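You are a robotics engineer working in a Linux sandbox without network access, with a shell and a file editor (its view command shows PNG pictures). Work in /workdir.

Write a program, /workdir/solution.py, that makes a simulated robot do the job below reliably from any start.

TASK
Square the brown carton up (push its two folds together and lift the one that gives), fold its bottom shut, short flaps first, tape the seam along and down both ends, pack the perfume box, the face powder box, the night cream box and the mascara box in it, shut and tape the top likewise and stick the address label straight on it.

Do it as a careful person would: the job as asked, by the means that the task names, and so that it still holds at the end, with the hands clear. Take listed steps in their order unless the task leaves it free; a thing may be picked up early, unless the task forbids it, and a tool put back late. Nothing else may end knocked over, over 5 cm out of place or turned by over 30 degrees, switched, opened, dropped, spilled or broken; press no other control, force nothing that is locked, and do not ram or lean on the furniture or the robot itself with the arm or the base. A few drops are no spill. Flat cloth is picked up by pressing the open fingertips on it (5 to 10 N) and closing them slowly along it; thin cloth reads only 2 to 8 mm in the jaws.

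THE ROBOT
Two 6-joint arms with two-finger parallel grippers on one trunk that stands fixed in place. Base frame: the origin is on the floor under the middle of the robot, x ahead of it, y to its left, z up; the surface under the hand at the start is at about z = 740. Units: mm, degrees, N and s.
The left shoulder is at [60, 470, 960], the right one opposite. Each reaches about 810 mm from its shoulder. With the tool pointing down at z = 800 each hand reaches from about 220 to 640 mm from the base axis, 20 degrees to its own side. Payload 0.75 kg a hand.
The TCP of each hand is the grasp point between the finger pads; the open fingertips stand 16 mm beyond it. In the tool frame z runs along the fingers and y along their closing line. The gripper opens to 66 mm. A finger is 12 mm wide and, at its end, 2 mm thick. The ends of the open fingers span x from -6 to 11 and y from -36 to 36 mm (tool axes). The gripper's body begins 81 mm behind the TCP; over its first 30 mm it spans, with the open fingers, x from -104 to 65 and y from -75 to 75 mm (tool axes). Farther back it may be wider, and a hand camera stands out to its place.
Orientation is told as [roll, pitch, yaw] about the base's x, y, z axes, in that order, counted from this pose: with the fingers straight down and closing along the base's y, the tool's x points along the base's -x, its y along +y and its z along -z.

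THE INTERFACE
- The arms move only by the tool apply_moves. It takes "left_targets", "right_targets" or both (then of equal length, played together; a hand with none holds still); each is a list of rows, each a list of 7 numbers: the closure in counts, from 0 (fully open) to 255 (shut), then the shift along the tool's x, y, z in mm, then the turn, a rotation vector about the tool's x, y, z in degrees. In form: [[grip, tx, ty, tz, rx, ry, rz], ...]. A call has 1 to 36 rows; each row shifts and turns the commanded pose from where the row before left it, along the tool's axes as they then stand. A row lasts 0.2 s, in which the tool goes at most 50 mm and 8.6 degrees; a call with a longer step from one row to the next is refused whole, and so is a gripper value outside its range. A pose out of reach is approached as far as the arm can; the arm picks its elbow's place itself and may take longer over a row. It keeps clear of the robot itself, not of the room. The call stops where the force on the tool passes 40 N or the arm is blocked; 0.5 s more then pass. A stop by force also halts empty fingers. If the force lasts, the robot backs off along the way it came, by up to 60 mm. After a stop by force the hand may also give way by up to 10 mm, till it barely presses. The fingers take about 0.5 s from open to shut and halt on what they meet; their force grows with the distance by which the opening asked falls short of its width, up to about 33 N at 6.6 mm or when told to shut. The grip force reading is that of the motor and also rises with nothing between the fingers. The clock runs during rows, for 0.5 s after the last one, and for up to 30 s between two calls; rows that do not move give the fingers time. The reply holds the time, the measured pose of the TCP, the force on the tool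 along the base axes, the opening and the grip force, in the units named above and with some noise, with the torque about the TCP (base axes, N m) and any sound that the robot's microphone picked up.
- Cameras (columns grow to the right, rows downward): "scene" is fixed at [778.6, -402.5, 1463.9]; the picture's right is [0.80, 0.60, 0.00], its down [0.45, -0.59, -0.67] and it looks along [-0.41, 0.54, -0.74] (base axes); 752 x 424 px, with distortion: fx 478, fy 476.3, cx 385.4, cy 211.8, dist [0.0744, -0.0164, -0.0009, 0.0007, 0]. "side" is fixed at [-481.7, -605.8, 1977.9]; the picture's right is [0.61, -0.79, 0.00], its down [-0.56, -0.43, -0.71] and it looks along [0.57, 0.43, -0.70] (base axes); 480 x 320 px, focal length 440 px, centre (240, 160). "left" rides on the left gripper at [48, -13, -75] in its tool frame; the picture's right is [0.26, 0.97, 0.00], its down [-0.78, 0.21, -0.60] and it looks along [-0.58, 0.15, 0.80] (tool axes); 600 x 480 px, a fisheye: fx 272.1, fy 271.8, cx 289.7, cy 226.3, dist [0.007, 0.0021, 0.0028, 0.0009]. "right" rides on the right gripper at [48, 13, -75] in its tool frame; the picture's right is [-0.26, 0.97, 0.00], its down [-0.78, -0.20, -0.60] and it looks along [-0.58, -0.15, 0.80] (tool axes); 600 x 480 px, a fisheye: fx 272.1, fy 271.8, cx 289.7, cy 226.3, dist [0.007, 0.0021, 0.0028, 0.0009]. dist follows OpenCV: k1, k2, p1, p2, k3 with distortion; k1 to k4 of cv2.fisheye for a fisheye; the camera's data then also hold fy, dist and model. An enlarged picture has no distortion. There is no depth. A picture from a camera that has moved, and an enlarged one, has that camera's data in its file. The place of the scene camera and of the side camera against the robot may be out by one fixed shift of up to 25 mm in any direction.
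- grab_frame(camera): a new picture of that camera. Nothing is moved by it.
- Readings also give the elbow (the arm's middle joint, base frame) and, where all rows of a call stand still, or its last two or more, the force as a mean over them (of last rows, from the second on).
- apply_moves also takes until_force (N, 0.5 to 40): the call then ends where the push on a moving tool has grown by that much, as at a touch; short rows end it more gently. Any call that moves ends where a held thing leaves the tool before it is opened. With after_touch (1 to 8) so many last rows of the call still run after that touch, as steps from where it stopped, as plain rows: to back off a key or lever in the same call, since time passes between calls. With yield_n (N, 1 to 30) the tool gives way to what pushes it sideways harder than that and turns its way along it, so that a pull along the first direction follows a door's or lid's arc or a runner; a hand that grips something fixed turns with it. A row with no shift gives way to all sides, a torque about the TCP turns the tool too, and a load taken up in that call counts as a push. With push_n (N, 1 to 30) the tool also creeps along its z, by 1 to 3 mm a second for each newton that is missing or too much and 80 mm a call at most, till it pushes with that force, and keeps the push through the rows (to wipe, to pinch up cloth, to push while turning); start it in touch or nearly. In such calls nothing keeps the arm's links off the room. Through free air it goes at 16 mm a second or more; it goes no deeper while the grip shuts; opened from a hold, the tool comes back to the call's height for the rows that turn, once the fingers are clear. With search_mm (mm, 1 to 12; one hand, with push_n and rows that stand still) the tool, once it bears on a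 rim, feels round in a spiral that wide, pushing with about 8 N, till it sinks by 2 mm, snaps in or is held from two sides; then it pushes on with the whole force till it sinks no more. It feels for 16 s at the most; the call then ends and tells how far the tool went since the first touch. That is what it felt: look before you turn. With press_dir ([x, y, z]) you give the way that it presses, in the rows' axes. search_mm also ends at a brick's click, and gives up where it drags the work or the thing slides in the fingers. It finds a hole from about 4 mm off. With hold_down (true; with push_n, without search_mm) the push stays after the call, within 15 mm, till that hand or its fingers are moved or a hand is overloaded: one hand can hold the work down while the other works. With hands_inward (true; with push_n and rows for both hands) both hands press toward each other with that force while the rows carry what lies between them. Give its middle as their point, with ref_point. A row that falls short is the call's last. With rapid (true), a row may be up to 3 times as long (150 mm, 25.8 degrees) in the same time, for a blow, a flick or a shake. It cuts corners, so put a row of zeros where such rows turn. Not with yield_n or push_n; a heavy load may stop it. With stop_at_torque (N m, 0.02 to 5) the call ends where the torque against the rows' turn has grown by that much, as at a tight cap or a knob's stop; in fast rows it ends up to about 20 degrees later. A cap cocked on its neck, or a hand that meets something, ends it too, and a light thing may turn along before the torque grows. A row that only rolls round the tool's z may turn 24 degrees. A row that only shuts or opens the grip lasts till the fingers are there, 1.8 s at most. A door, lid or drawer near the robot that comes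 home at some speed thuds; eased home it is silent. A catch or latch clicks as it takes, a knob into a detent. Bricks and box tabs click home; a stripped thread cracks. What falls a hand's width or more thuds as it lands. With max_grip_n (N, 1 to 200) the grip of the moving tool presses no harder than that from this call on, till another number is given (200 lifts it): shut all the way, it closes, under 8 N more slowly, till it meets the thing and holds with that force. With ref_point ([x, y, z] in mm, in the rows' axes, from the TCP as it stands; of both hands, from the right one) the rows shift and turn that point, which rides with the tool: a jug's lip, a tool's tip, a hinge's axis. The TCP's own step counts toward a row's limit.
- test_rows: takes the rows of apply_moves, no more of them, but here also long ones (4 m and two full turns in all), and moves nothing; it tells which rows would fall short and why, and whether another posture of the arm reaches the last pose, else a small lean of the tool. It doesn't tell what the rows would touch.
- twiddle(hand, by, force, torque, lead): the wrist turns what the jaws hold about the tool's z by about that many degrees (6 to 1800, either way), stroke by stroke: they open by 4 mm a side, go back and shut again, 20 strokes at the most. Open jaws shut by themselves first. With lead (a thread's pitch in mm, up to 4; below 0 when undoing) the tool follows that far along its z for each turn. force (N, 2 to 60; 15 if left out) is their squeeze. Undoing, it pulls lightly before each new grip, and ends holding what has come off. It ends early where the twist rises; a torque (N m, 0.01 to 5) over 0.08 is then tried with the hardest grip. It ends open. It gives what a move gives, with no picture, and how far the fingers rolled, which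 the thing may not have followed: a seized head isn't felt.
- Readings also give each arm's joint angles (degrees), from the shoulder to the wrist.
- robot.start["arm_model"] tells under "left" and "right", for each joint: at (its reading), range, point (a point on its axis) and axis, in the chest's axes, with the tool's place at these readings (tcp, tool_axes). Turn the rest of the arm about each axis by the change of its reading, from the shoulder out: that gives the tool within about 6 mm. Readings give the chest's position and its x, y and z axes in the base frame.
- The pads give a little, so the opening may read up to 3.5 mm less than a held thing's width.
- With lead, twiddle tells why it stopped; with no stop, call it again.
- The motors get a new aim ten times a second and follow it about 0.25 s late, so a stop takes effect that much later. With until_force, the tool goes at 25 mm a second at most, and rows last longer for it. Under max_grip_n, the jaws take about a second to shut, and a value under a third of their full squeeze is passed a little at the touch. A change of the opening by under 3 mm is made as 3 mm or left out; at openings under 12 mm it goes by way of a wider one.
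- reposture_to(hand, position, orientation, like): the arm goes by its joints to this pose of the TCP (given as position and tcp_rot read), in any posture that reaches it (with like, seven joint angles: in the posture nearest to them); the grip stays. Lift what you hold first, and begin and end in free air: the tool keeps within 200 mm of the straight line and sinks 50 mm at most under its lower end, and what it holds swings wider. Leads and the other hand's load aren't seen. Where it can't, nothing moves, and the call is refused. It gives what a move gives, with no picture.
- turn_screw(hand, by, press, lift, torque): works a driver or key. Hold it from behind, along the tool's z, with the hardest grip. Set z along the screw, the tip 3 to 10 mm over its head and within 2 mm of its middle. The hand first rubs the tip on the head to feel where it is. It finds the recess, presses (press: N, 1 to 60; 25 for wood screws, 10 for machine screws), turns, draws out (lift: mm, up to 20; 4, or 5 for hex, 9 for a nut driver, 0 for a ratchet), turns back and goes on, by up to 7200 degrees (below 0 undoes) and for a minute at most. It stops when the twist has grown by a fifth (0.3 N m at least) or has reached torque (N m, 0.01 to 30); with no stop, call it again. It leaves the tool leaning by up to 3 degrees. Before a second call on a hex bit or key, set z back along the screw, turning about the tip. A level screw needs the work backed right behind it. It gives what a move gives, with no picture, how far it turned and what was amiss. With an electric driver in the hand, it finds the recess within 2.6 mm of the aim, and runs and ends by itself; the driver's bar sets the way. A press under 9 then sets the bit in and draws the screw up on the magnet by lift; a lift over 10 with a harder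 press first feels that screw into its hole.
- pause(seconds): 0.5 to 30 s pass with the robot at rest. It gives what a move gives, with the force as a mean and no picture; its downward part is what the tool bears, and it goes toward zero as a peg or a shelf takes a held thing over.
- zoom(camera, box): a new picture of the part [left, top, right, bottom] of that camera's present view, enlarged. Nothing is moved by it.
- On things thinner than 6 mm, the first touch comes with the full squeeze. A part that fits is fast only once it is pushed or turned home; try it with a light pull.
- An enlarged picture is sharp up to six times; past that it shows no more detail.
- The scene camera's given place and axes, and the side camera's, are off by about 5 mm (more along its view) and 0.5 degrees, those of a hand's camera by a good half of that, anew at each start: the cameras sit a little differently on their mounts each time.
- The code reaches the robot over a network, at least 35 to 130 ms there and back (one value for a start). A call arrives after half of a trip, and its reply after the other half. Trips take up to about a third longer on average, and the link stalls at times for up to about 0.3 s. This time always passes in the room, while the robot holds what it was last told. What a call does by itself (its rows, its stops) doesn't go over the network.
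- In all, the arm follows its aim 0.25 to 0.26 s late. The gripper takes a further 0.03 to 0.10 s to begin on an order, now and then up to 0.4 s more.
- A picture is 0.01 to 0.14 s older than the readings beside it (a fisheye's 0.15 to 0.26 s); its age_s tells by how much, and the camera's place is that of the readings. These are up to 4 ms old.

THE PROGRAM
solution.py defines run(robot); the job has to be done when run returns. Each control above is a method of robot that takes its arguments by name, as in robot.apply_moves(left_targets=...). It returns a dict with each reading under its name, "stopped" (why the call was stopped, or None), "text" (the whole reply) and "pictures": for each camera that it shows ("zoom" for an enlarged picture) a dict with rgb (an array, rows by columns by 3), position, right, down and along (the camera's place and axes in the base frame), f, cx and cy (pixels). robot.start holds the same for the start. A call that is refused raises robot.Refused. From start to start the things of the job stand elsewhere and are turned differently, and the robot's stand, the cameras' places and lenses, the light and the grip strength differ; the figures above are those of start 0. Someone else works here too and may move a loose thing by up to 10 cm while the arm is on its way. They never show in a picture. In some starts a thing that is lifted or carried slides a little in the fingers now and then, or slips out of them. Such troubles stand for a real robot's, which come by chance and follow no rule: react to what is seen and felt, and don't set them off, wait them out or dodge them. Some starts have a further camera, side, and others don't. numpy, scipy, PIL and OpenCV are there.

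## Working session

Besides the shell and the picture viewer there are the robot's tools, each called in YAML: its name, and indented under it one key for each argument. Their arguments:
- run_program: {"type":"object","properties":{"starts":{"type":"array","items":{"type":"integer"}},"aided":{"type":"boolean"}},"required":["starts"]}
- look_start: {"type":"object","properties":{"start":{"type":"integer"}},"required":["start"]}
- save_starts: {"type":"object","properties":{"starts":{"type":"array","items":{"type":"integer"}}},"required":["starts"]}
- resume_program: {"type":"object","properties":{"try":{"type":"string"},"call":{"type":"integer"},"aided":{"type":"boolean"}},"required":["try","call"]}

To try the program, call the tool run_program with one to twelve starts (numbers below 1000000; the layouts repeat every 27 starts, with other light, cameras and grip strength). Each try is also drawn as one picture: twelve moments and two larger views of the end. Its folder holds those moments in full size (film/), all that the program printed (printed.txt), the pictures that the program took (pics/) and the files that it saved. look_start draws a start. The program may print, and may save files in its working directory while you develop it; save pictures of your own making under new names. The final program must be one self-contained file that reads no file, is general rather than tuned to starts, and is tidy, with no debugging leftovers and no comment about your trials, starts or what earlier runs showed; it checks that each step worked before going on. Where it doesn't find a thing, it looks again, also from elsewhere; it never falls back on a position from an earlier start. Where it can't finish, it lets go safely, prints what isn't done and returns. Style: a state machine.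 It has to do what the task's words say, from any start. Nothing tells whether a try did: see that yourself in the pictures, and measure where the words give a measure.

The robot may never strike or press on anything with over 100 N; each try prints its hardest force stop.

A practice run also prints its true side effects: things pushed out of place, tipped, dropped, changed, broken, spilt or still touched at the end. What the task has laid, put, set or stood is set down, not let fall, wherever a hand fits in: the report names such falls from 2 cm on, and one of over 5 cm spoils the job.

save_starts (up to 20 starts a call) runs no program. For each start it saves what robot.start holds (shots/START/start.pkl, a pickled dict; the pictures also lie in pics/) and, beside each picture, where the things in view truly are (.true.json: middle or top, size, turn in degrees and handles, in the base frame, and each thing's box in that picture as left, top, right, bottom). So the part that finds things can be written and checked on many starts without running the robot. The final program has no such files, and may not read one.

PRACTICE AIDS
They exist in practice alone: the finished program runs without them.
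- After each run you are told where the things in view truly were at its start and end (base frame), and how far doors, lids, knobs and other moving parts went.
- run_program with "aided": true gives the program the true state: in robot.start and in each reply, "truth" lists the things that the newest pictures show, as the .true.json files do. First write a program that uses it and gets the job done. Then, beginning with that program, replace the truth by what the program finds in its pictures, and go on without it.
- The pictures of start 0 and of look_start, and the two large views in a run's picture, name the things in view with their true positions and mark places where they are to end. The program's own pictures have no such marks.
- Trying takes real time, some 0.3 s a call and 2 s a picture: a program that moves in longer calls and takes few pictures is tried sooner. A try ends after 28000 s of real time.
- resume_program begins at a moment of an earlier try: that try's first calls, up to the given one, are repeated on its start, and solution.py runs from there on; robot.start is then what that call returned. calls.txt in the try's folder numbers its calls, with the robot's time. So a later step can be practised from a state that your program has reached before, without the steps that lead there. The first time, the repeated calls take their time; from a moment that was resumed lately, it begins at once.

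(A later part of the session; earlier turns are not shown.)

```bash
cd /workdir && ls dev runs | head -120 && wc -l dev/*.py && cat dev/core.py
```

```text
dev:
cal1.py
cal2.py
cal3.py
calib.py
core.py
dbg.py
last.sh
layouts.py
lib0.py
m.py
mk.sh
mock.py
off.py
ov.py
p_1cam.py
p_2room.py
p_3see.py
pack1.py
study1.py
t.py
zs.sh

runs:
002_start0
004_start0
005_start0
006_start1
006_start12
007_start1
008_start1
009_start1
010_start1
011_start1
012_start1
013_start1
014_start1
015_start1
016_start1
017_start1
018_start1
019_start1
020_start1
021_start1
022_start1
023_start1
024_start1
025_start1
026_start1
027_start1
028_start1
029_start1
030_start1
031_start1
032_start1
033_start1
034_start1
035_start1
036_start1
037_start1
038_start1
039_start1
040_start1
041_start1
042_start1
043_start1
044_start1
045_start1
046_start1
047_start1
048_start1
049_start1
050_start1
051_start1
052_start1
053_start1
054_start1
055_start1
056_start1
057_start1
058_start1
059_start1
060_start1
061_start1
062_start1
063_start1
064_start1
065_start1
066_start1
067_start1
068_start1
069_start1
070_start1
071_start1
071_start26
071_start4
072_start1
072_start26
072_start4
   48 dev/cal1.py
   33 dev/cal2.py
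   17 dev/cal3.py
   32 dev/calib.py
  359 dev/core.py
  152 dev/dbg.py
   24 dev/layouts.py
   82 dev/lib0.py
   12 dev/m.py
   40 dev/mock.py
    8 dev/off.py
   18 dev/ov.py
   62 dev/p_1cam.py
  141 dev/p_2room.py
  202 dev/p_3see.py
   19 dev/pack1.py
   22 dev/study1.py
   10 dev/t.py
 1281 total
import numpy as np
import cv2
from scipy.optimize import least_squares
from scipy.spatial.distance import cdist
from scipy.spatial.transform import Rotation

TABLE = 740.0
EX, EY, EZ = np.eye(3)
TOOL_DOWN = np.diag([-1.0, 1.0, -1.0])
STRETCHED = 12.0    # rows stall where the wrist is bent less than this


class Trouble(Exception):
    """A step did not work."""


# ---------------------------------------------------------------- geometry

def vec(*a):
    return np.array(a if len(a) > 1 else a[0], float)


def unit(v):
    v = vec(v)
    return v / np.linalg.norm(v)


def cross(a, b):
    return np.array([a[1] * b[2] - a[2] * b[1], a[2] * b[0] - a[0] * b[2], a[0] * b[1] - a[1] * b[0]])


def rot(v):
    """Rotation matrix of a rotation vector in degrees."""
    return cv2.Rodrigues(np.radians(vec(v)))[0]


def rotvec(R):
    return Rotation.from_matrix(R).as_rotvec(degrees=True)


def tool_axes(z, x=None, y=None):
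    """Tool orientation from the fingers' direction and a rough x or y axis."""
    z = unit(z)
    if x is None:
        x = cross(vec(y), z)
    x = unit(vec(x) - z * (vec(x) @ z))
    return np.stack([x, cross(z, x), z], 1)


def sind(a):
    return np.sin(np.radians(a))


def cosd(a):
    return np.cos(np.radians(a))


def wrap(a, period=360.0):
    return (a + period / 2) % period - period / 2


class Pose:
    """A place and an orientation."""

    def __init__(self, p=(0, 0, 0), R=None):
        self.p = vec(p)
        self.R = np.eye(3) if R is None else R

    def __matmul__(self, o):
        if isinstance(o, Pose):
            return Pose(self.p + self.R @ o.p, self.R @ o.R)
        return vec(o) @ self.R.T + self.p

    def inv(self):
        return Pose(-self.R.T @ self.p, self.R.T)

    def shifted(self, d):
        return Pose(self.p + vec(d), self.R)

    def back(self, d):
        return Pose(self.p - d * self.R[:, 2], self.R)

    def turned(self, v, about):
        Q = rot(v)
        return Pose(vec(about) + Q @ (self.p - vec(about)), Q @ self.R)

    def toward(self, o, t):
        return Pose(self.p + t * (o.p - self.p), rot(t * rotvec(o.R @ self.R.T)) @ self.R)

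    def gap(self, o):
        return np.linalg.norm(o.p - self.p), np.linalg.norm(rotvec(o.R @ self.R.T))


# ---------------------------------------------------------------- arms

class Arm:
    """One arm: kinematics, its joints' give and friction, and where it was last told to be."""

    JOINTS = [0, 1, 3, 4, 5, 6]
    GIVE = vec(0.68, 0.22, 0.2, 0.9, 0.45, 4.8)          # degrees per N m
    FRICTION = vec(0.1, 0.7, 0.39, 0.14, 0.17, 0.17)     # degrees of lag

    def __init__(self, name, start):
        m, chest = start["arm_model"][name], vec(start["chest position"])
        self.name, self.side = name, 1 if name == "left" else -1
        self.at = vec(m["at"])[self.JOINTS]
        self.limits = vec(m["range"])[self.JOINTS]
        self.points = vec(m["point"])[self.JOINTS] + chest
        self.axes = np.array([unit(m["axis"][i]) for i in self.JOINTS])
        u, _, vt = np.linalg.svd(vec(m["tool_axes"]).T)
        self.home = Pose(vec(m["tcp"]) + chest, u @ vt)
        self.offset = np.zeros(6)    # true joint angles less those read
        self.skew = np.zeros(6)      # how the camera sits off its given place
        self.table_tone = vec(-0.26, 0.03, 5.05)
        self.load = (0.0, np.zeros(3))
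        self.grip = 0
        self.lag = np.zeros(6)
        self.trim = np.zeros(6)
        self.read(start)
        self.guess_aim()
        self.q_goal = self.q + self.offset

    def chain(self, q):
        R, t, points, axes = np.eye(3), np.zeros(3), np.empty((6, 3)), np.empty((6, 3))
        turn = self.axes * np.radians(q - self.at)[:, None]
        for i in range(6):
            points[i], axes[i] = R @ self.points[i] + t, R @ self.axes[i]
            R = R @ cv2.Rodrigues(turn[i])[0]
            t = points[i] - R @ self.points[i]
        return Pose(R @ self.home.p + t, R @ self.home.R), points, axes

    def fk(self, q):
        return self.chain(q)[0]

    def ik(self, goal, q, rounds=40):
        """Joint angles for a pose, from a first guess, and by how much they miss it."""
        q = vec(q)
        for _ in range(rounds):
            pose, points, axes = self.chain(q)
            e = np.concatenate([goal.p - pose.p, 200 * np.radians(rotvec(goal.R @ pose.R.T))])
            if e @ e < 0.002:
                break
            J = np.vstack([np.cross(axes, pose.p - points).T, 200 * axes.T])
            d = np.degrees(J.T @ np.linalg.solve(J @ J.T + 30 * np.eye(6), e))
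            q = np.clip(q + d * min(1, 20 / np.abs(d).max()), *self.limits.T)
        return q, np.linalg.norm(e)

    def postures(self, goal):
        """The joint angles that reach a pose with the elbow up: one set for each way of the wrist."""
        shoulder, elbow, wrist = self.points[[1, 2, 4]]
        a, b = np.linalg.norm(elbow - shoulder), np.linalg.norm(wrist - elbow)
        w = goal.back(np.linalg.norm(self.home.p - wrist)).p - shoulder
        d = np.linalg.norm(w)
        if not 80 < d < a + b - 1:
            return []
        rise = np.degrees(np.arcsin(w[2] / d))
        upper = rise + np.degrees(np.arccos((a * a + d * d - b * b) / (2 * a * d)))
        fore = rise - np.degrees(np.arccos((b * b + d * d - a * a) / (2 * b * d)))
        heading = np.degrees(np.arctan2(w[1], w[0]))
        M = (rot(heading * EZ) @ rot(-fore * EY)).T @ goal.R @ rot(-90 * EY)
        roll, pitch, twist = np.degrees([np.arctan2(M[1, 0], -M[2, 0]), np.arccos(np.clip(M[0, 0], -1, 1)),
                                         np.arctan2(M[0, 1], M[0, 2])])
        out = []
        for sign, half in ((1, 0), (-1, 180)):
            q = vec(-self.side * heading, 78.7 - upper, 11.3 + upper - fore,
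                    wrap(half - self.side * roll), sign * pitch, wrap(half - self.side * twist))
            if np.all(q > self.limits[:, 0]) and np.all(q < self.limits[:, 1]):
                out.append(q)
        return out

    def follow(self, poses, q):
        """The joint angles along a path, beginning near q; None if the arm cannot follow it."""
        out = []
        for pose in poses:
            q_new, miss = self.ik(pose, q, 12)
            if miss > 1 or (out and np.abs(q_new - q).max() > 25):
                return None
            q = q_new
            out.append(q)
        return np.array(out)

    def entries(self, poses):
        """The ways in which the arm can follow a path, the one with the least swing first."""
        ways = [self.follow(poses, q) for q in self.postures(poses[0])]
        ways = [w for w in ways if w is not None and np.abs(w[:, 4]).min() > STRETCHED + 2
                and np.all(w > self.limits[:, 0] + 3) and np.all(w < self.limits[:, 1] - 3)]
        return sorted(ways, key=lambda w: np.abs(w[0] - self.q_goal).sum() + np.abs(np.diff(w, axis=0)).sum())

    def read(self, reply):
        n = self.name
        turn = Rotation.from_euler("xyz", reply[n + "_tcp_rot"], degrees=True).as_matrix()
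        self.reading = Pose(reply[n + "_position"], turn @ TOOL_DOWN)
        self.q = self.ik(self.reading, vec(reply[n + "_joint angles"])[self.JOINTS], 3)[0]
        self.width = reply[n + "_width"]
        self.force = vec(reply.get(n + "_mean force", reply[n + "_contact_force"]))
        self.moment = vec(reply[n + "_moment"])

    @property
    def pose(self):
        """Where the tool truly is."""
        return self.fk(self.q + self.offset)

    def sag(self, q, push=None):
        """How far the joints give under the arm's weight, its load and a push of the tool."""
        pose, P, axes = self.chain(q)
        weights = [(0.4 * P[1] + 0.6 * P[2], 0.48, 2), (0.4 * P[2] + 0.6 * P[3], 0.2, 3),
                   (0.4 * P[3] + 0.6 * P[4], 0.25, 4), (P[5], 0.07, 5), (pose.back(110).p, 0.42, 6),
                   (pose @ self.load[1], self.load[0], 6)]
        forces = [(at, -9.81 * kg * EZ, n) for at, kg, n in weights]
        if push is not None:
            forces.append((pose @ push[1], -vec(push[0]), 6))
        torque = np.zeros(6)
        for at, f, n in forces:
            torque[:n] += np.sum(axes[:n] * np.cross(at - P[:n], f), 1) / 1000
        return self.GIVE * torque

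    def rows(self, poses, grips, pushes):
        """Rows that take the true tool through these poses; notes the new aim."""
        q, rows = self.q_goal, []
        for goal, grip, push in zip(poses, grips, pushes):
            q_new, miss = self.ik(goal, q) if isinstance(goal, Pose) else (goal, 0)
            if miss > 6:
                raise Trouble("the %s arm does not reach %s" % (self.name, goal.p.round()))
            self.lag = np.clip(self.lag + (q_new - q) / 0.12, -1, 1)
            q = q_new
            self.q_aim = q - self.offset - self.sag(q, push) + self.FRICTION * self.lag + self.trim
            aim = self.fk(self.q_aim)
            step = self.aim.inv() @ aim
            shift, turn = step.p, rotvec(step.R)
            scale = min(1, 49.5 / max(np.linalg.norm(shift), 1e-6), 8.5 / max(np.linalg.norm(turn), 1e-6))
            self.aim = self.aim @ Pose(shift * scale, rot(turn * scale))
            self.grip = self.grip if grip is None else grip
            rows.append([int(self.grip)] + (np.r_[shift, turn] * scale).tolist())
        self.q_goal = q
        return rows

    def learn(self, gain=0.7):
        """After a move through free air, take what is left of the miss into the trim."""
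        miss = self.q_goal - self.offset - self.q
        if np.abs(miss).max() < 2.5:
            self.trim = np.clip(self.trim + gain * miss, -1.5, 1.5)

    def guess_aim(self):
        """Work out the aim from the force that the motors report."""
        pose, P, axes = self.chain(self.q)
        torque = np.sum(axes * (np.cross(pose.p - P, self.force) / 1000 + self.moment), 1)
        self.q_aim = self.q - self.sag(self.q) - self.GIVE * torque
        self.aim = self.fk(self.q_aim)
        self.q_goal, self.lag = self.q + self.offset, np.zeros(6)

    @property
    def goal(self):
        """Where the tool was last sent."""
        return self.fk(self.q_goal)


def sample(start, ways, step, turn=6.0):
    """Poses along straight legs through the ways, at most so far apart."""
    out = []
    for way in ways:
        mm, deg = start.gap(way)
        n = max(1, int(np.ceil(max(mm / step, deg / turn))))
        out += [start.toward(way, (i + 1) / n) for i in range(n)]
        start = way
    return out


class Rig:
    """Both arms, moved in true coordinates."""

    def __init__(self, robot):
        self.robot = robot
        self.left, self.right = Arm("left", robot.start), Arm("right", robot.start)
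        self.arms = (self.left, self.right)
        self.reply = robot.start

    def note(self, reply):
        self.reply = reply
        for arm in self.arms:
            arm.read(reply)
        return reply

    def play(self, tracks, grips=None, pushes=None, free=False, **options):
        """Play lists of poses, one pose a row, on one or both arms. Returns why it stopped, or None."""
        n = max(len(t) for t in tracks.values())

        def padded(items):
            items = items if isinstance(items, list) else [items]
            return items + items[-1:] * (n - len(items))

        rows = {arm: arm.rows(padded(track), padded((grips or {}).get(arm)), padded((pushes or {}).get(arm)))
                for arm, track in tracks.items()}
        for i in range(0, n, 36):
            targets = {arm.name + "_targets": r[i:i + 36] for arm, r in rows.items()}
            stopped = self.note(self.robot.apply_moves(**targets, **options))["stopped"]
            if stopped:
                self.note(self.robot.pause(seconds=0.8))
                for arm in tracks:
                    arm.guess_aim()
                return stopped
        if free:
            for arm in tracks:
                arm.learn()
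        return None

    def move(self, arm, *ways, step=30.0, turn=6.0, grip=None, push=None, **options):
        return self.play({arm: sample(arm.goal, ways, step, turn)}, {arm: grip}, {arm: push}, **options)

    def move_both(self, left, right, step=30.0, turn=6.0, **options):
        return self.play({self.left: sample(self.left.goal, left, step, turn),
                          self.right: sample(self.right.goal, right, step, turn)}, **options)

    def swing(self, arm, q, grip=None):
        """Go to these joint angles, all joints turning evenly. Returns why it did not get there, or None."""
        line = np.linspace(arm.q_goal, q, 41)
        stretched = np.flatnonzero(np.abs(line[:, 4]) < STRETCHED)
        if not len(stretched):
            return self.glide(arm, q, grip)
        first, last = line[np.clip(stretched[[0, -1]] + (-1, 1), 0, 40)]
        why = self.glide(arm, first, grip)
        for stop in np.linspace(first, last, int(np.abs(last - first).max() / 60) + 2)[1:]:
            why = why or self.reposture(arm, stop)
        return why or self.glide(arm, q, grip)

    def glide(self, arm, q, grip):
        n = int(np.abs(q - arm.q_goal).sum() / 3) + 2
        track, last = [], arm.q_goal
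        for t in np.linspace(0, 1, n)[1:]:
            here = arm.q_goal + t * (q - arm.q_goal)
            mm, deg = arm.fk(last).gap(arm.fk(here))
            if mm > 25 or deg > 4.5 or np.abs(here - last).max() > 5 or t == 1:
                track.append(here)
                last = here
        return self.play({arm: track}, {arm: grip}, free=True) or self.strayed(arm)

    def reposture(self, arm, q):
        """Take the wrist through its stretched position, where rows would stall."""
        arm.rows([q], [None], [None])
        arm.aim = arm.fk(arm.q_aim)
        turn = Rotation.from_matrix(arm.aim.R @ TOOL_DOWN).as_euler("xyz", degrees=True)
        try:
            self.note(self.robot.reposture_to(hand=arm.name, position=arm.aim.p.tolist(), orientation=turn.tolist(),
                                              like=np.insert(arm.q_aim, 2, 0).tolist()))
        except self.robot.Refused as e:
            print("refused", q, e)  # DEV
            arm.guess_aim()
            return "refused"
        return self.strayed(arm)

    def strayed(self, arm):
        mm, deg = arm.pose.gap(arm.goal)
        if mm > 20 or deg > 12 or np.abs(arm.q + arm.offset - arm.q_goal).max() > 20:
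            arm.guess_aim()
            return "strayed"
        return None

    def set_grip(self, arm, grip, **options):
        arm.grip = grip
        self.note(self.robot.apply_moves(**{arm.name + "_targets": [[int(grip), 0, 0, 0, 0, 0, 0]]}, **options))
```

```bash
cd /workdir && cat dev/p_1cam.py dev/p_2room.py dev/p_3see.py
```

```text
# ---------------------------------------------------------------- cameras

class View:
    """A picture with its lens and the place it was taken from."""

    def __init__(self, picture):
        self.rgb = picture["rgb"]
        u, _, vt = np.linalg.svd(vec([picture[k] for k in ("right", "down", "along")]).T)
        self.pose = Pose(picture["position"], u @ vt)
        self.f = vec(picture["f"], picture.get("fy", picture["f"]))
        self.centre = vec(picture["cx"], picture["cy"])
        self.fisheye = picture.get("model") == "fisheye"
        self.dist = vec(list(picture.get("dist", ())) + [0] * 5)[:5]

    def bend(self, t):
        k, s = self.dist, t * t
        return 1 + s * (k[0] + s * (k[1] + s * (k[2] + s * k[3])))

    def warp(self, a, b):
        k1, k2, p1, p2, k3 = self.dist
        s = np.minimum(a * a + b * b, 2.0)
        return 1 + s * (k1 + s * (k2 + s * k3)), 2 * p1 * a * b + p2 * (s + 2 * a * a), p1 * (s + 2 * b * b) + 2 * p2 * a * b

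    def project(self, points, pose=None):
        x, y, z = np.moveaxis((pose or self.pose).inv() @ points, -1, 0)
        if self.fisheye:
            r = np.hypot(x, y) + 1e-9
            t = np.arctan2(r, z)
            scale = t * self.bend(t) / r
            a, b = x * scale, y * scale
        else:
            a, b = x / np.maximum(z, 1e-3), y / np.maximum(z, 1e-3)
            gain, da, db = self.warp(a, b)
            a, b = a * gain + da, b * gain + db
        return np.stack([a, b], -1) * self.f + self.centre

    def rays(self, pixels):
        a0, b0 = np.moveaxis((vec(pixels) - self.centre) / self.f, -1, 0)
        if self.fisheye:
            t = r = np.hypot(a0, b0) + 1e-9
            for _ in range(5):
                t = r / self.bend(t)
            d = np.stack([a0 * np.sin(t) / r, b0 * np.sin(t) / r, np.cos(t)], -1)
        else:
            a, b = a0, b0
            for _ in range(6):
                gain, da, db = self.warp(a, b)
                a, b = (a0 - da) / gain, (b0 - db) / gain
            d = np.stack([a, b, np.ones_like(a)], -1)
        return (d / np.linalg.norm(d, axis=-1, keepdims=True)) @ self.pose.R.T

    def on_level(self, pixels, z):
        d = self.rays(pixels)
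        return self.pose.p + d * ((z - self.pose.p[2]) / d[..., 2:])

    def pick(self, image, pixels):
        """The image's values at these pixels."""
        p = np.asarray(pixels, np.float32)
        grid = p.reshape(-1, p.shape[-2] if p.ndim > 1 else 1, 2)
        return cv2.remap(image, grid, None, cv2.INTER_LINEAR).reshape(p.shape[:-1] + image.shape[2:])


# ---------------------------------------------------------------- keeping clear

def shell(x0, x1, y0, y1, z0, z1, pitch=22.0):
    """Points all over the faces of a block, as balls of no size."""
    axes = [np.linspace(a, b, int(np.ceil((b - a) / pitch)) + 1) for a, b in ((x0, x1), (y0, y1), (z0, z1))]
    grid = np.stack(np.meshgrid(*axes, indexing="ij"), -1).reshape(-1, 3)
    grid = grid[((grid == grid.min(0)) | (grid == grid.max(0))).any(1)]
    return np.c_[grid, np.zeros(len(grid))]


PALM = np.vstack([shell(-24, 28, -75, 75, -111, -77), shell(20, 68, -28, 28, -98, -72),
                  shell(-104, -44, -22, 22, -152, -105), shell(-44, -20, -22, 22, -105, -85),
                  [[0, 0, -135, 32], [0, 0, -165, 32], [0, 0, -200, 38]]])


def fingers(width):
    """Balls along the edges of both fingers at this opening."""
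    balls = []
    for t in np.linspace(0, 1, 5):
        for x in (-1 - 24 * t, 10 + 20 * t):
            for y in (width / 2, width / 2 + 2 + 26 * t):
                balls += [[x, y, 16 - 76 * t, 0], [x, -y, 16 - 76 * t, 0]]
    return vec(balls)


class Block:
    """A box in the room: its middle pose and its size."""

    def __init__(self, pose, size):
        self.pose, self.size = pose, vec(size)

    @classmethod
    def standing(cls, xy, yaw, size):
        return cls(Pose((xy[0], xy[1], TABLE + size[2] / 2), rot(yaw * EZ)), size)

    def distance(self, points):
        d = np.abs((points - self.pose.p) @ self.pose.R) - self.size / 2
        return np.linalg.norm(np.maximum(d, 0), axis=-1) + np.minimum(d.max(-1), 0)


class Room:
    """What the arms have to keep clear of, and ways round it."""

    def __init__(self, rig):
        self.rig = rig
        self.blocks = {"table": Block(Pose((700, 0, TABLE - 50)), (1000, 3000, 100)),
                       "deck": Block(Pose((-122, 0, 738)), (600, 3000, 200))}
        self.carried = {arm: np.zeros((0, 4)) for arm in rig.arms}
        self.random = np.random.default_rng(0)

    def body(self, arm, q, width=None):
        """The arm, its hand and what it carries, as balls (x, y, z, radius)."""
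        pose, joints, _ = arm.chain(q)
        width = (66 if arm.grip < 200 else arm.width) if width is None else width
        hand = np.vstack([PALM, fingers(width), self.carried[arm]])
        t = np.linspace(0, 1, 8)[:, None]
        links = np.vstack([joints[1] + (joints[2] - joints[1]) * t[4:], joints[2] + (joints[4] - joints[2]) * t])
        return np.vstack([np.c_[pose @ hand[:, :3], hand[:, 3]], np.c_[links, np.full(len(links), 36.0)]])

    def gaps(self, arm, q, width=None, other=None, but=()):
        """The distance from the arm at these joint angles to each thing, and to the balls of the other arm."""
        balls = self.body(arm, q, width)
        gaps = {name: (block.distance(balls[:, :3]) - balls[:, 3]).min()
                for name, block in self.blocks.items() if name not in but}
        if other is not None:
            gaps["other arm"] = (cdist(balls[:, :3], other[:, :3]) - balls[:, 3:] - other[:, 3]).min() - 8
        return gaps

    def partner(self, arm):
        other = self.rig.right if arm is self.rig.left else self.rig.left
        return self.body(other, other.q_goal)

    def clearance(self, arm, qs, width=None, other=None, but=()):
        return min(min(self.gaps(arm, q, width, other, but).values()) for q in qs)

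    def route(self, arm, goal, width=None, margin=30.0):
        """Joint angles to pass on a free way to the goal."""
        other, start = self.partner(arm), arm.q_goal
        ends = [self.gaps(arm, q, width, other) for q in (start, goal)]

        def free(q):
            away = [np.abs(q - end).max() for end in (start, goal)]
            gaps = self.gaps(arm, q, width, other)
            if abs(q[4]) < STRETCHED + 2 and gaps["other arm"] < 110 and away[0] > 15:
                return False
            return all(gap >= min(margin, *(e[name] - 4 + 0.4 * a for e, a in zip(ends, away))) for name, gap in gaps.items())

        def joined(a, b):
            n = int(np.abs((b - a) * (1, 1, 1, 0.5, 0.5, 0.3)).sum() / 2.5) + 2
            return all(free(a + t * (b - a)) for t in self.random.permutation(np.linspace(0, 1, n)))

        if joined(start, goal):
            return [goal]
        trees = [[start]], [[goal]]
        for attempt in range(600):
            spread = vec(20, 25, 25, 30, 30, 30) * min(1.5, 0.3 + attempt / 60)
            q = start + self.random.random() * (goal - start) + spread * self.random.normal(size=6)
            q = np.clip(q, arm.limits[:, 0] + 8, arm.limits[:, 1] - 8)
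            tcp = arm.fk(q).p
            if not (150 < tcp[0] < 680 and tcp[2] < 1300 and abs(q[0]) < 85 and free(q)):
                continue
            links = []
            for tree in trees:
                near = sorted(tree, key=lambda way: np.abs(way[-1] - q).sum())[:3]
                links.append(next((way for way in near if joined(way[-1], q)), None))
            if links[0] and links[1]:
                return links[0][1:] + [q] + links[1][::-1]
            for tree, way in zip(trees, links):
                if way:
                    tree.append(way + [q])
        raise Trouble("no free way for the %s arm" % arm.name)

    def travel(self, arm, q, grip=None):
        """Take the arm to these joint angles without touching anything."""
        for _ in range(3):
            why = None
            for stop in self.route(arm, q, None if grip is None else 66):
                why = why or self.rig.swing(arm, stop, grip)
            if not why:
                return
            print("travel", arm.name, why, arm.q, stop)  # DEV
        raise Trouble("the %s arm did not get to its place: %s" % (arm.name, why))

    def choose(self, arm, paths, width=None, but=(), other=None, enough=15.0):
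        """Of several paths, the best that the arm can follow: (path, joint angles along it, clearance)."""
        best = None
        for rank, path in enumerate(paths):
            if not all(arm.postures(pose) for pose in path[::3] + path[-1:]):
                continue
            for qs in arm.entries(path):
                gap = self.clearance(arm, qs, width, other, but)
                score = min(gap, enough) - 0.3 * rank - 0.004 * np.abs(qs[0] - arm.q_goal).sum()
                if best is None or score > best[0]:
                    best = score, path, qs, gap
            if best and best[0] > enough - 0.3 * rank - 0.5:
                break
        if best is None:
            raise Trouble("the %s arm does not reach %s" % (arm.name, paths[0][-1].p.round()))
        return best[1:]


# ---------------------------------------------------------------- seeing

ANY = (-9, 9)
COLOURS = {    # ranges of warmth, greenness and brightness, as logarithms against the table's
    "table": ((-0.11, 0.11), (-0.05, 0.05), (-0.9, 0.35)),
    "card": ((0.55, 1.6), (-0.1, 0.2), (-1.6, 9)),
    "purple": ((-0.15, 0.33), (-9, -0.25), (-2, 9)),
    "pink": ((0.25, 0.75), (-0.55, -0.08), (-0.8, 9)),
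    "blue": ((-9, -0.25), (-0.25, 0.02), (-2, 9)),
    "grey": ((0.11, 0.5), (-0.1, 0.06), ANY),
    "white": ((0.13, 0.45), (-0.08, 0.05), (0.1, 9)),
    "red": ((0.75, 9), (-9, -0.22), (-2, 9)),
    "orange": ((1.02, 9), (-0.2, 0.4), (-1.6, 9))}
CORNERS = vec([(x, y, z) for x in (-0.5, 0.5) for y in (-0.5, 0.5) for z in (-0.5, 0.5)])
EDGES = np.array([(i, i | bit) for i in range(8) for bit in (1, 2, 4) if not i & bit])


def corners(blocks):
    return np.vstack([b.pose @ (CORNERS * b.size) for b in blocks])


def hits(blocks, eye, points):
    """Which of the rays from the eye through these points meet a block."""
    met = np.zeros(len(points), bool)
    for b in blocks:
        start, way = (eye - b.pose.p) @ b.pose.R, (points - eye) @ b.pose.R + 1e-9
        t = (b.size / 2 * vec(-1, 1)[:, None, None] - start) / way
        met |= np.maximum(t.min(0).max(1), 0) < t.max(0).min(1)
    return met


class Sight(View):
    """A hand camera's picture, sorted by colour; its place follows the arm's calibration."""

    def __init__(self, picture, arm):
        super().__init__(picture)
        self.arm, self.q, self.mount = arm, arm.q, arm.reading.inv() @ self.pose
        self.rgb = cv2.GaussianBlur(self.rgb.astype(np.float32), (0, 0), 0.7)
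        tone = np.log(self.rgb + 4) @ np.float32([[1, -0.5, 1 / 3], [0, 1, 1 / 3], [-1, -0.5, 1 / 3]])
        bluish = cv2.inRange(tone, (-0.5, -0.04, 4.3), (-0.13, 0.09, 5.6)) > 0
        if bluish.mean() > 0.02:
            arm.table_tone = np.median(tone[bluish], 0)
        self.tone = tone - arm.table_tone.astype(np.float32)
        self.masks = {}
        self.place()

    def place(self):
        mount = self.mount.turned(self.arm.skew[3:], self.mount.p).shifted(self.arm.skew[:3])
        self.pose = self.arm.fk(self.q + self.arm.offset) @ mount

    def mask(self, colour):
        """1 where the picture has this colour; "thing" is all but the table."""
        if colour not in self.masks:
            low, high = zip(*COLOURS["table" if colour == "thing" else colour])
            mask = np.float32(cv2.inRange(self.tone, low, high) > 0)
            self.masks[colour] = 1 - mask if colour == "thing" else mask
        return self.masks[colour]

    def shows(self, colour, points):
        return self.pick(self.mask(colour), self.project(points))

    def rim(self, blocks, pitch):
        """Points on the blocks' outline as seen from here: (corner, corner, share) and the outward directions."""
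        c = corners(blocks)
        ends = (EDGES + 8 * np.arange(len(blocks))[:, None, None]).reshape(-1, 2)
        counts = (np.linalg.norm(c[ends[:, 0]] - c[ends[:, 1]], axis=1) / pitch).astype(int)
        a, b = np.repeat(ends, counts, axis=0).T
        t = np.concatenate([(np.arange(n) + 0.5) / max(n, 1) for n in counts])[:, None]
        points = c[a] + t * (c[b] - c[a])
        side = np.cross(c[b] - c[a], points - self.pose.p)
        side /= np.linalg.norm(side, axis=1, keepdims=True) + 1e-9
        met = [hits(blocks, self.pose.p, points + d * side) for d in (-0.2, 0.2)]
        keep = met[0] != met[1]
        keep[keep] = ~hits(blocks, self.pose.p, points[keep] + (5 * np.where(met[0], 1, -1)[:, None] * side)[keep])
        return a[keep], b[keep], t[keep], (np.where(met[0], 1, -1)[:, None] * side)[keep]


class Match:
    """The edges that a picture shows near the outline of some blocks."""

    def __init__(self, sight, blocks, colour, reach, pitch=5.0, behind="table"):
        a, b, t, outward = sight.rim(blocks, pitch)
        c = corners(blocks)
        points = c[a] + t * (c[b] - c[a])
        self.sight, self.doubts = sight, 0
        self.a, self.b, self.t, self.pixels, self.normals = a[:0], b[:0], t[:0], np.zeros((0, 2)), np.zeros((0, 2))
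        if not len(a):
            return
        pixels = sight.project(points)
        per_mm = sight.project(points + outward) - pixels
        along = sight.project(points + 1e-3 * (c[b] - c[a])) - pixels
        normal = along[:, ::-1] * (1, -1) / (np.linalg.norm(along, axis=1, keepdims=True) + 1e-12)
        scale = np.sum(per_mm * normal, 1, keepdims=True)
        normal, scale = normal * np.sign(scale), np.abs(scale) + 1e-6
        steps = np.linspace(-1, 1, 41)
        line = pixels[:, None] + (np.maximum(reach * scale, 2.5) * steps)[..., None] * normal[:, None]

        def beside(image, px):
            return sight.pick(image, line + px * normal[:, None])

        inside, outside = beside(sight.mask(colour), -2.5), beside(sight.mask(behind), 3)
        step = np.linalg.norm(beside(sight.rgb, -1) - beside(sight.rgb, 1), axis=-1)
        strength = step * (inside > 0.5) * (outside > 0.5) * (1 - 0.5 * steps ** 2)
        best = strength.argmax(1)
        near = step ** 4 * (np.abs(line - line[np.arange(len(a)), best][:, None]).max(-1) < 1.6) + 1e-9
        size = sight.rgb.shape[1::-1]
        seen = np.all((line[:, [0, -1]] > 4) & (line[:, [0, -1]] < vec(size) - 4), axis=(1, 2))
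        found = seen & (strength.max(1) > 12)
        self.doubts = np.sum(seen & ~found & (beside(sight.mask(behind), -3)[:, 20] > 0.5))
        if colour != "thing":
            self.doubts += np.sum(seen & ~found & (beside(sight.mask(colour), 3)[:, 20] > 0.5))
        self.a, self.b, self.t = a[found], b[found], t[found]
        self.pixels = (np.sum(line * near[..., None], 1) / near.sum(1, keepdims=True))[found]
        self.normals = (normal / scale)[found]

    def misses(self, c):
        """How far, in mm, the outline of blocks with these corners lies outside the edges found."""
        return np.sum((self.sight.project(c[self.a] + self.t * (c[self.b] - c[self.a])) - self.pixels) * self.normals, 1)


def softened(misses, scale):
    """Residuals in which what lies far off counts little."""
    return np.sign(misses) * scale * np.sqrt(np.log1p((misses / scale) ** 2))


def fit(sights, shape, guess, spread, colour, reaches=(10, 6, 3), pitch=5.0, behind="table"):
    """Fit the numbers of shape(numbers), a list of blocks, to the pictures.

    Returns them, the share of the visible outline that agrees, and their standard errors."""
    x, guess, spread = vec(guess), vec(guess), vec(spread)
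    for reach in reaches:
        matches = [Match(s, shape(x), colour, reach, pitch, behind) for s in sights]

        def residuals(x):
            c = corners(shape(x))
            return np.concatenate([softened(m.misses(c), reach / 3) / 3 for m in matches] + [(x - guess) / spread])

        result = least_squares(residuals, x, x_scale=spread, diff_step=None, max_nfev=8, xtol=1e-4, ftol=1e-3)
        x = result.x
    misses = np.abs(np.concatenate([m.misses(corners(shape(x))) for m in matches]))
    share = np.sum(misses < 2.2) / (len(misses) + sum(m.doubts for m in matches) + 3)
    return x, share, np.sqrt(np.diag(np.linalg.inv(result.jac.T @ result.jac)))


def scan(score, origin, pitch, size, yaws=range(0, 180, 6), ring=10.0):
    """The best place (x, y, yaw) and its worth for a rectangle on a map that is high inside it and low round it."""
    n = int(np.hypot(*size) / 2 / pitch + ring / pitch) + 1
    grid = np.stack(np.meshgrid(*[np.arange(-n, n + 1) * pitch] * 2, indexing="ij"), -1)
    best = (-np.inf, None)
    for yaw in yaws:
        out = (np.abs(grid @ rot(yaw * EZ)[:2, :2]) - vec(size) / 2).max(-1)
        inner, band = out < 0, (out > 2) & (out < 2 + ring)
        worth = cv2.filter2D(score, -1, np.float32(inner / inner.sum() - 0.5 * band / band.sum()), borderType=cv2.BORDER_CONSTANT)
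        at = np.unravel_index(worth.argmax(), worth.shape)
        if worth[at] > best[0]:
            best = worth[at], vec(*(vec(origin[:2]) + pitch * vec(at)), yaw)
    return best[1], best[0]


def level(origin, extent, pitch, z):
    """A level grid of points."""
    x, y = np.meshgrid(*[o + np.arange(0, e, pitch) for o, e in zip(origin, extent)], indexing="ij")
    return np.stack([x, y, np.full_like(x, z)], -1)


def lying(x, z=TABLE):
    """The pose of (x, y, yaw) at this height."""
    return Pose((x[0], x[1], z), rot(x[2] * EZ))


# ---------------------------------------------------------------- the carton

LENGTH, WIDTH, FLAP, CARD = 200.0, 140.0, 70.0, 4.0
LONG_HINGE, SHORT_HINGE = 46.0, 42.0      # from the middle of a wall to the hinges of its flaps


def carton_blocks(pose, shear=90.0, up=(0, 0, 0, 0), down=(0, 0, 0, 0)):
    """The walls and flaps of the carton; its x runs along the long walls and its z along the tube.

    The flaps' angles go round it: right (-y), far (+x), left, near."""
    slant = vec(-cosd(shear), sind(shear), 0) * WIDTH / 2
    hinges = [-EX * LENGTH / 2 - slant, EX * LENGTH / 2 - slant, EX * LENGTH / 2 + slant, -EX * LENGTH / 2 + slant]
    blocks = []
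    for i, (a, b) in enumerate(zip(hinges, hinges[1:] + hinges[:1])):
        along, length, half = unit(b - a), (LENGTH, WIDTH)[i % 2], (LONG_HINGE, SHORT_HINGE)[i % 2]
        wall = pose @ Pose((a + b) / 2, np.stack([along, cross(EZ, along), EZ], 1))
        blocks.append(Block(wall @ Pose((0, -1.7, 0)), (length, CARD, 2 * half)))
        for end, angle in ((1, up[i]), (-1, down[i])):
            flap = wall @ Pose((0, 0, end * half), rot(-end * angle * EX))
            blocks.append(Block(flap @ Pose((0, -1.7, end * FLAP / 2)), (length - SLIT, CARD, FLAP)))
    return blocks


SLIT = 7.0
FLAT = Pose((0, 0, 6.1), np.array([[0.0, 0, 1], [1, 0, 0], [0, 1, 0]]))


def flat_carton(pose):
    """The flat carton; the pose's y runs from fold to fold, toward the short upper wall."""
    return carton_blocks(pose @ FLAT, 2.0)
```

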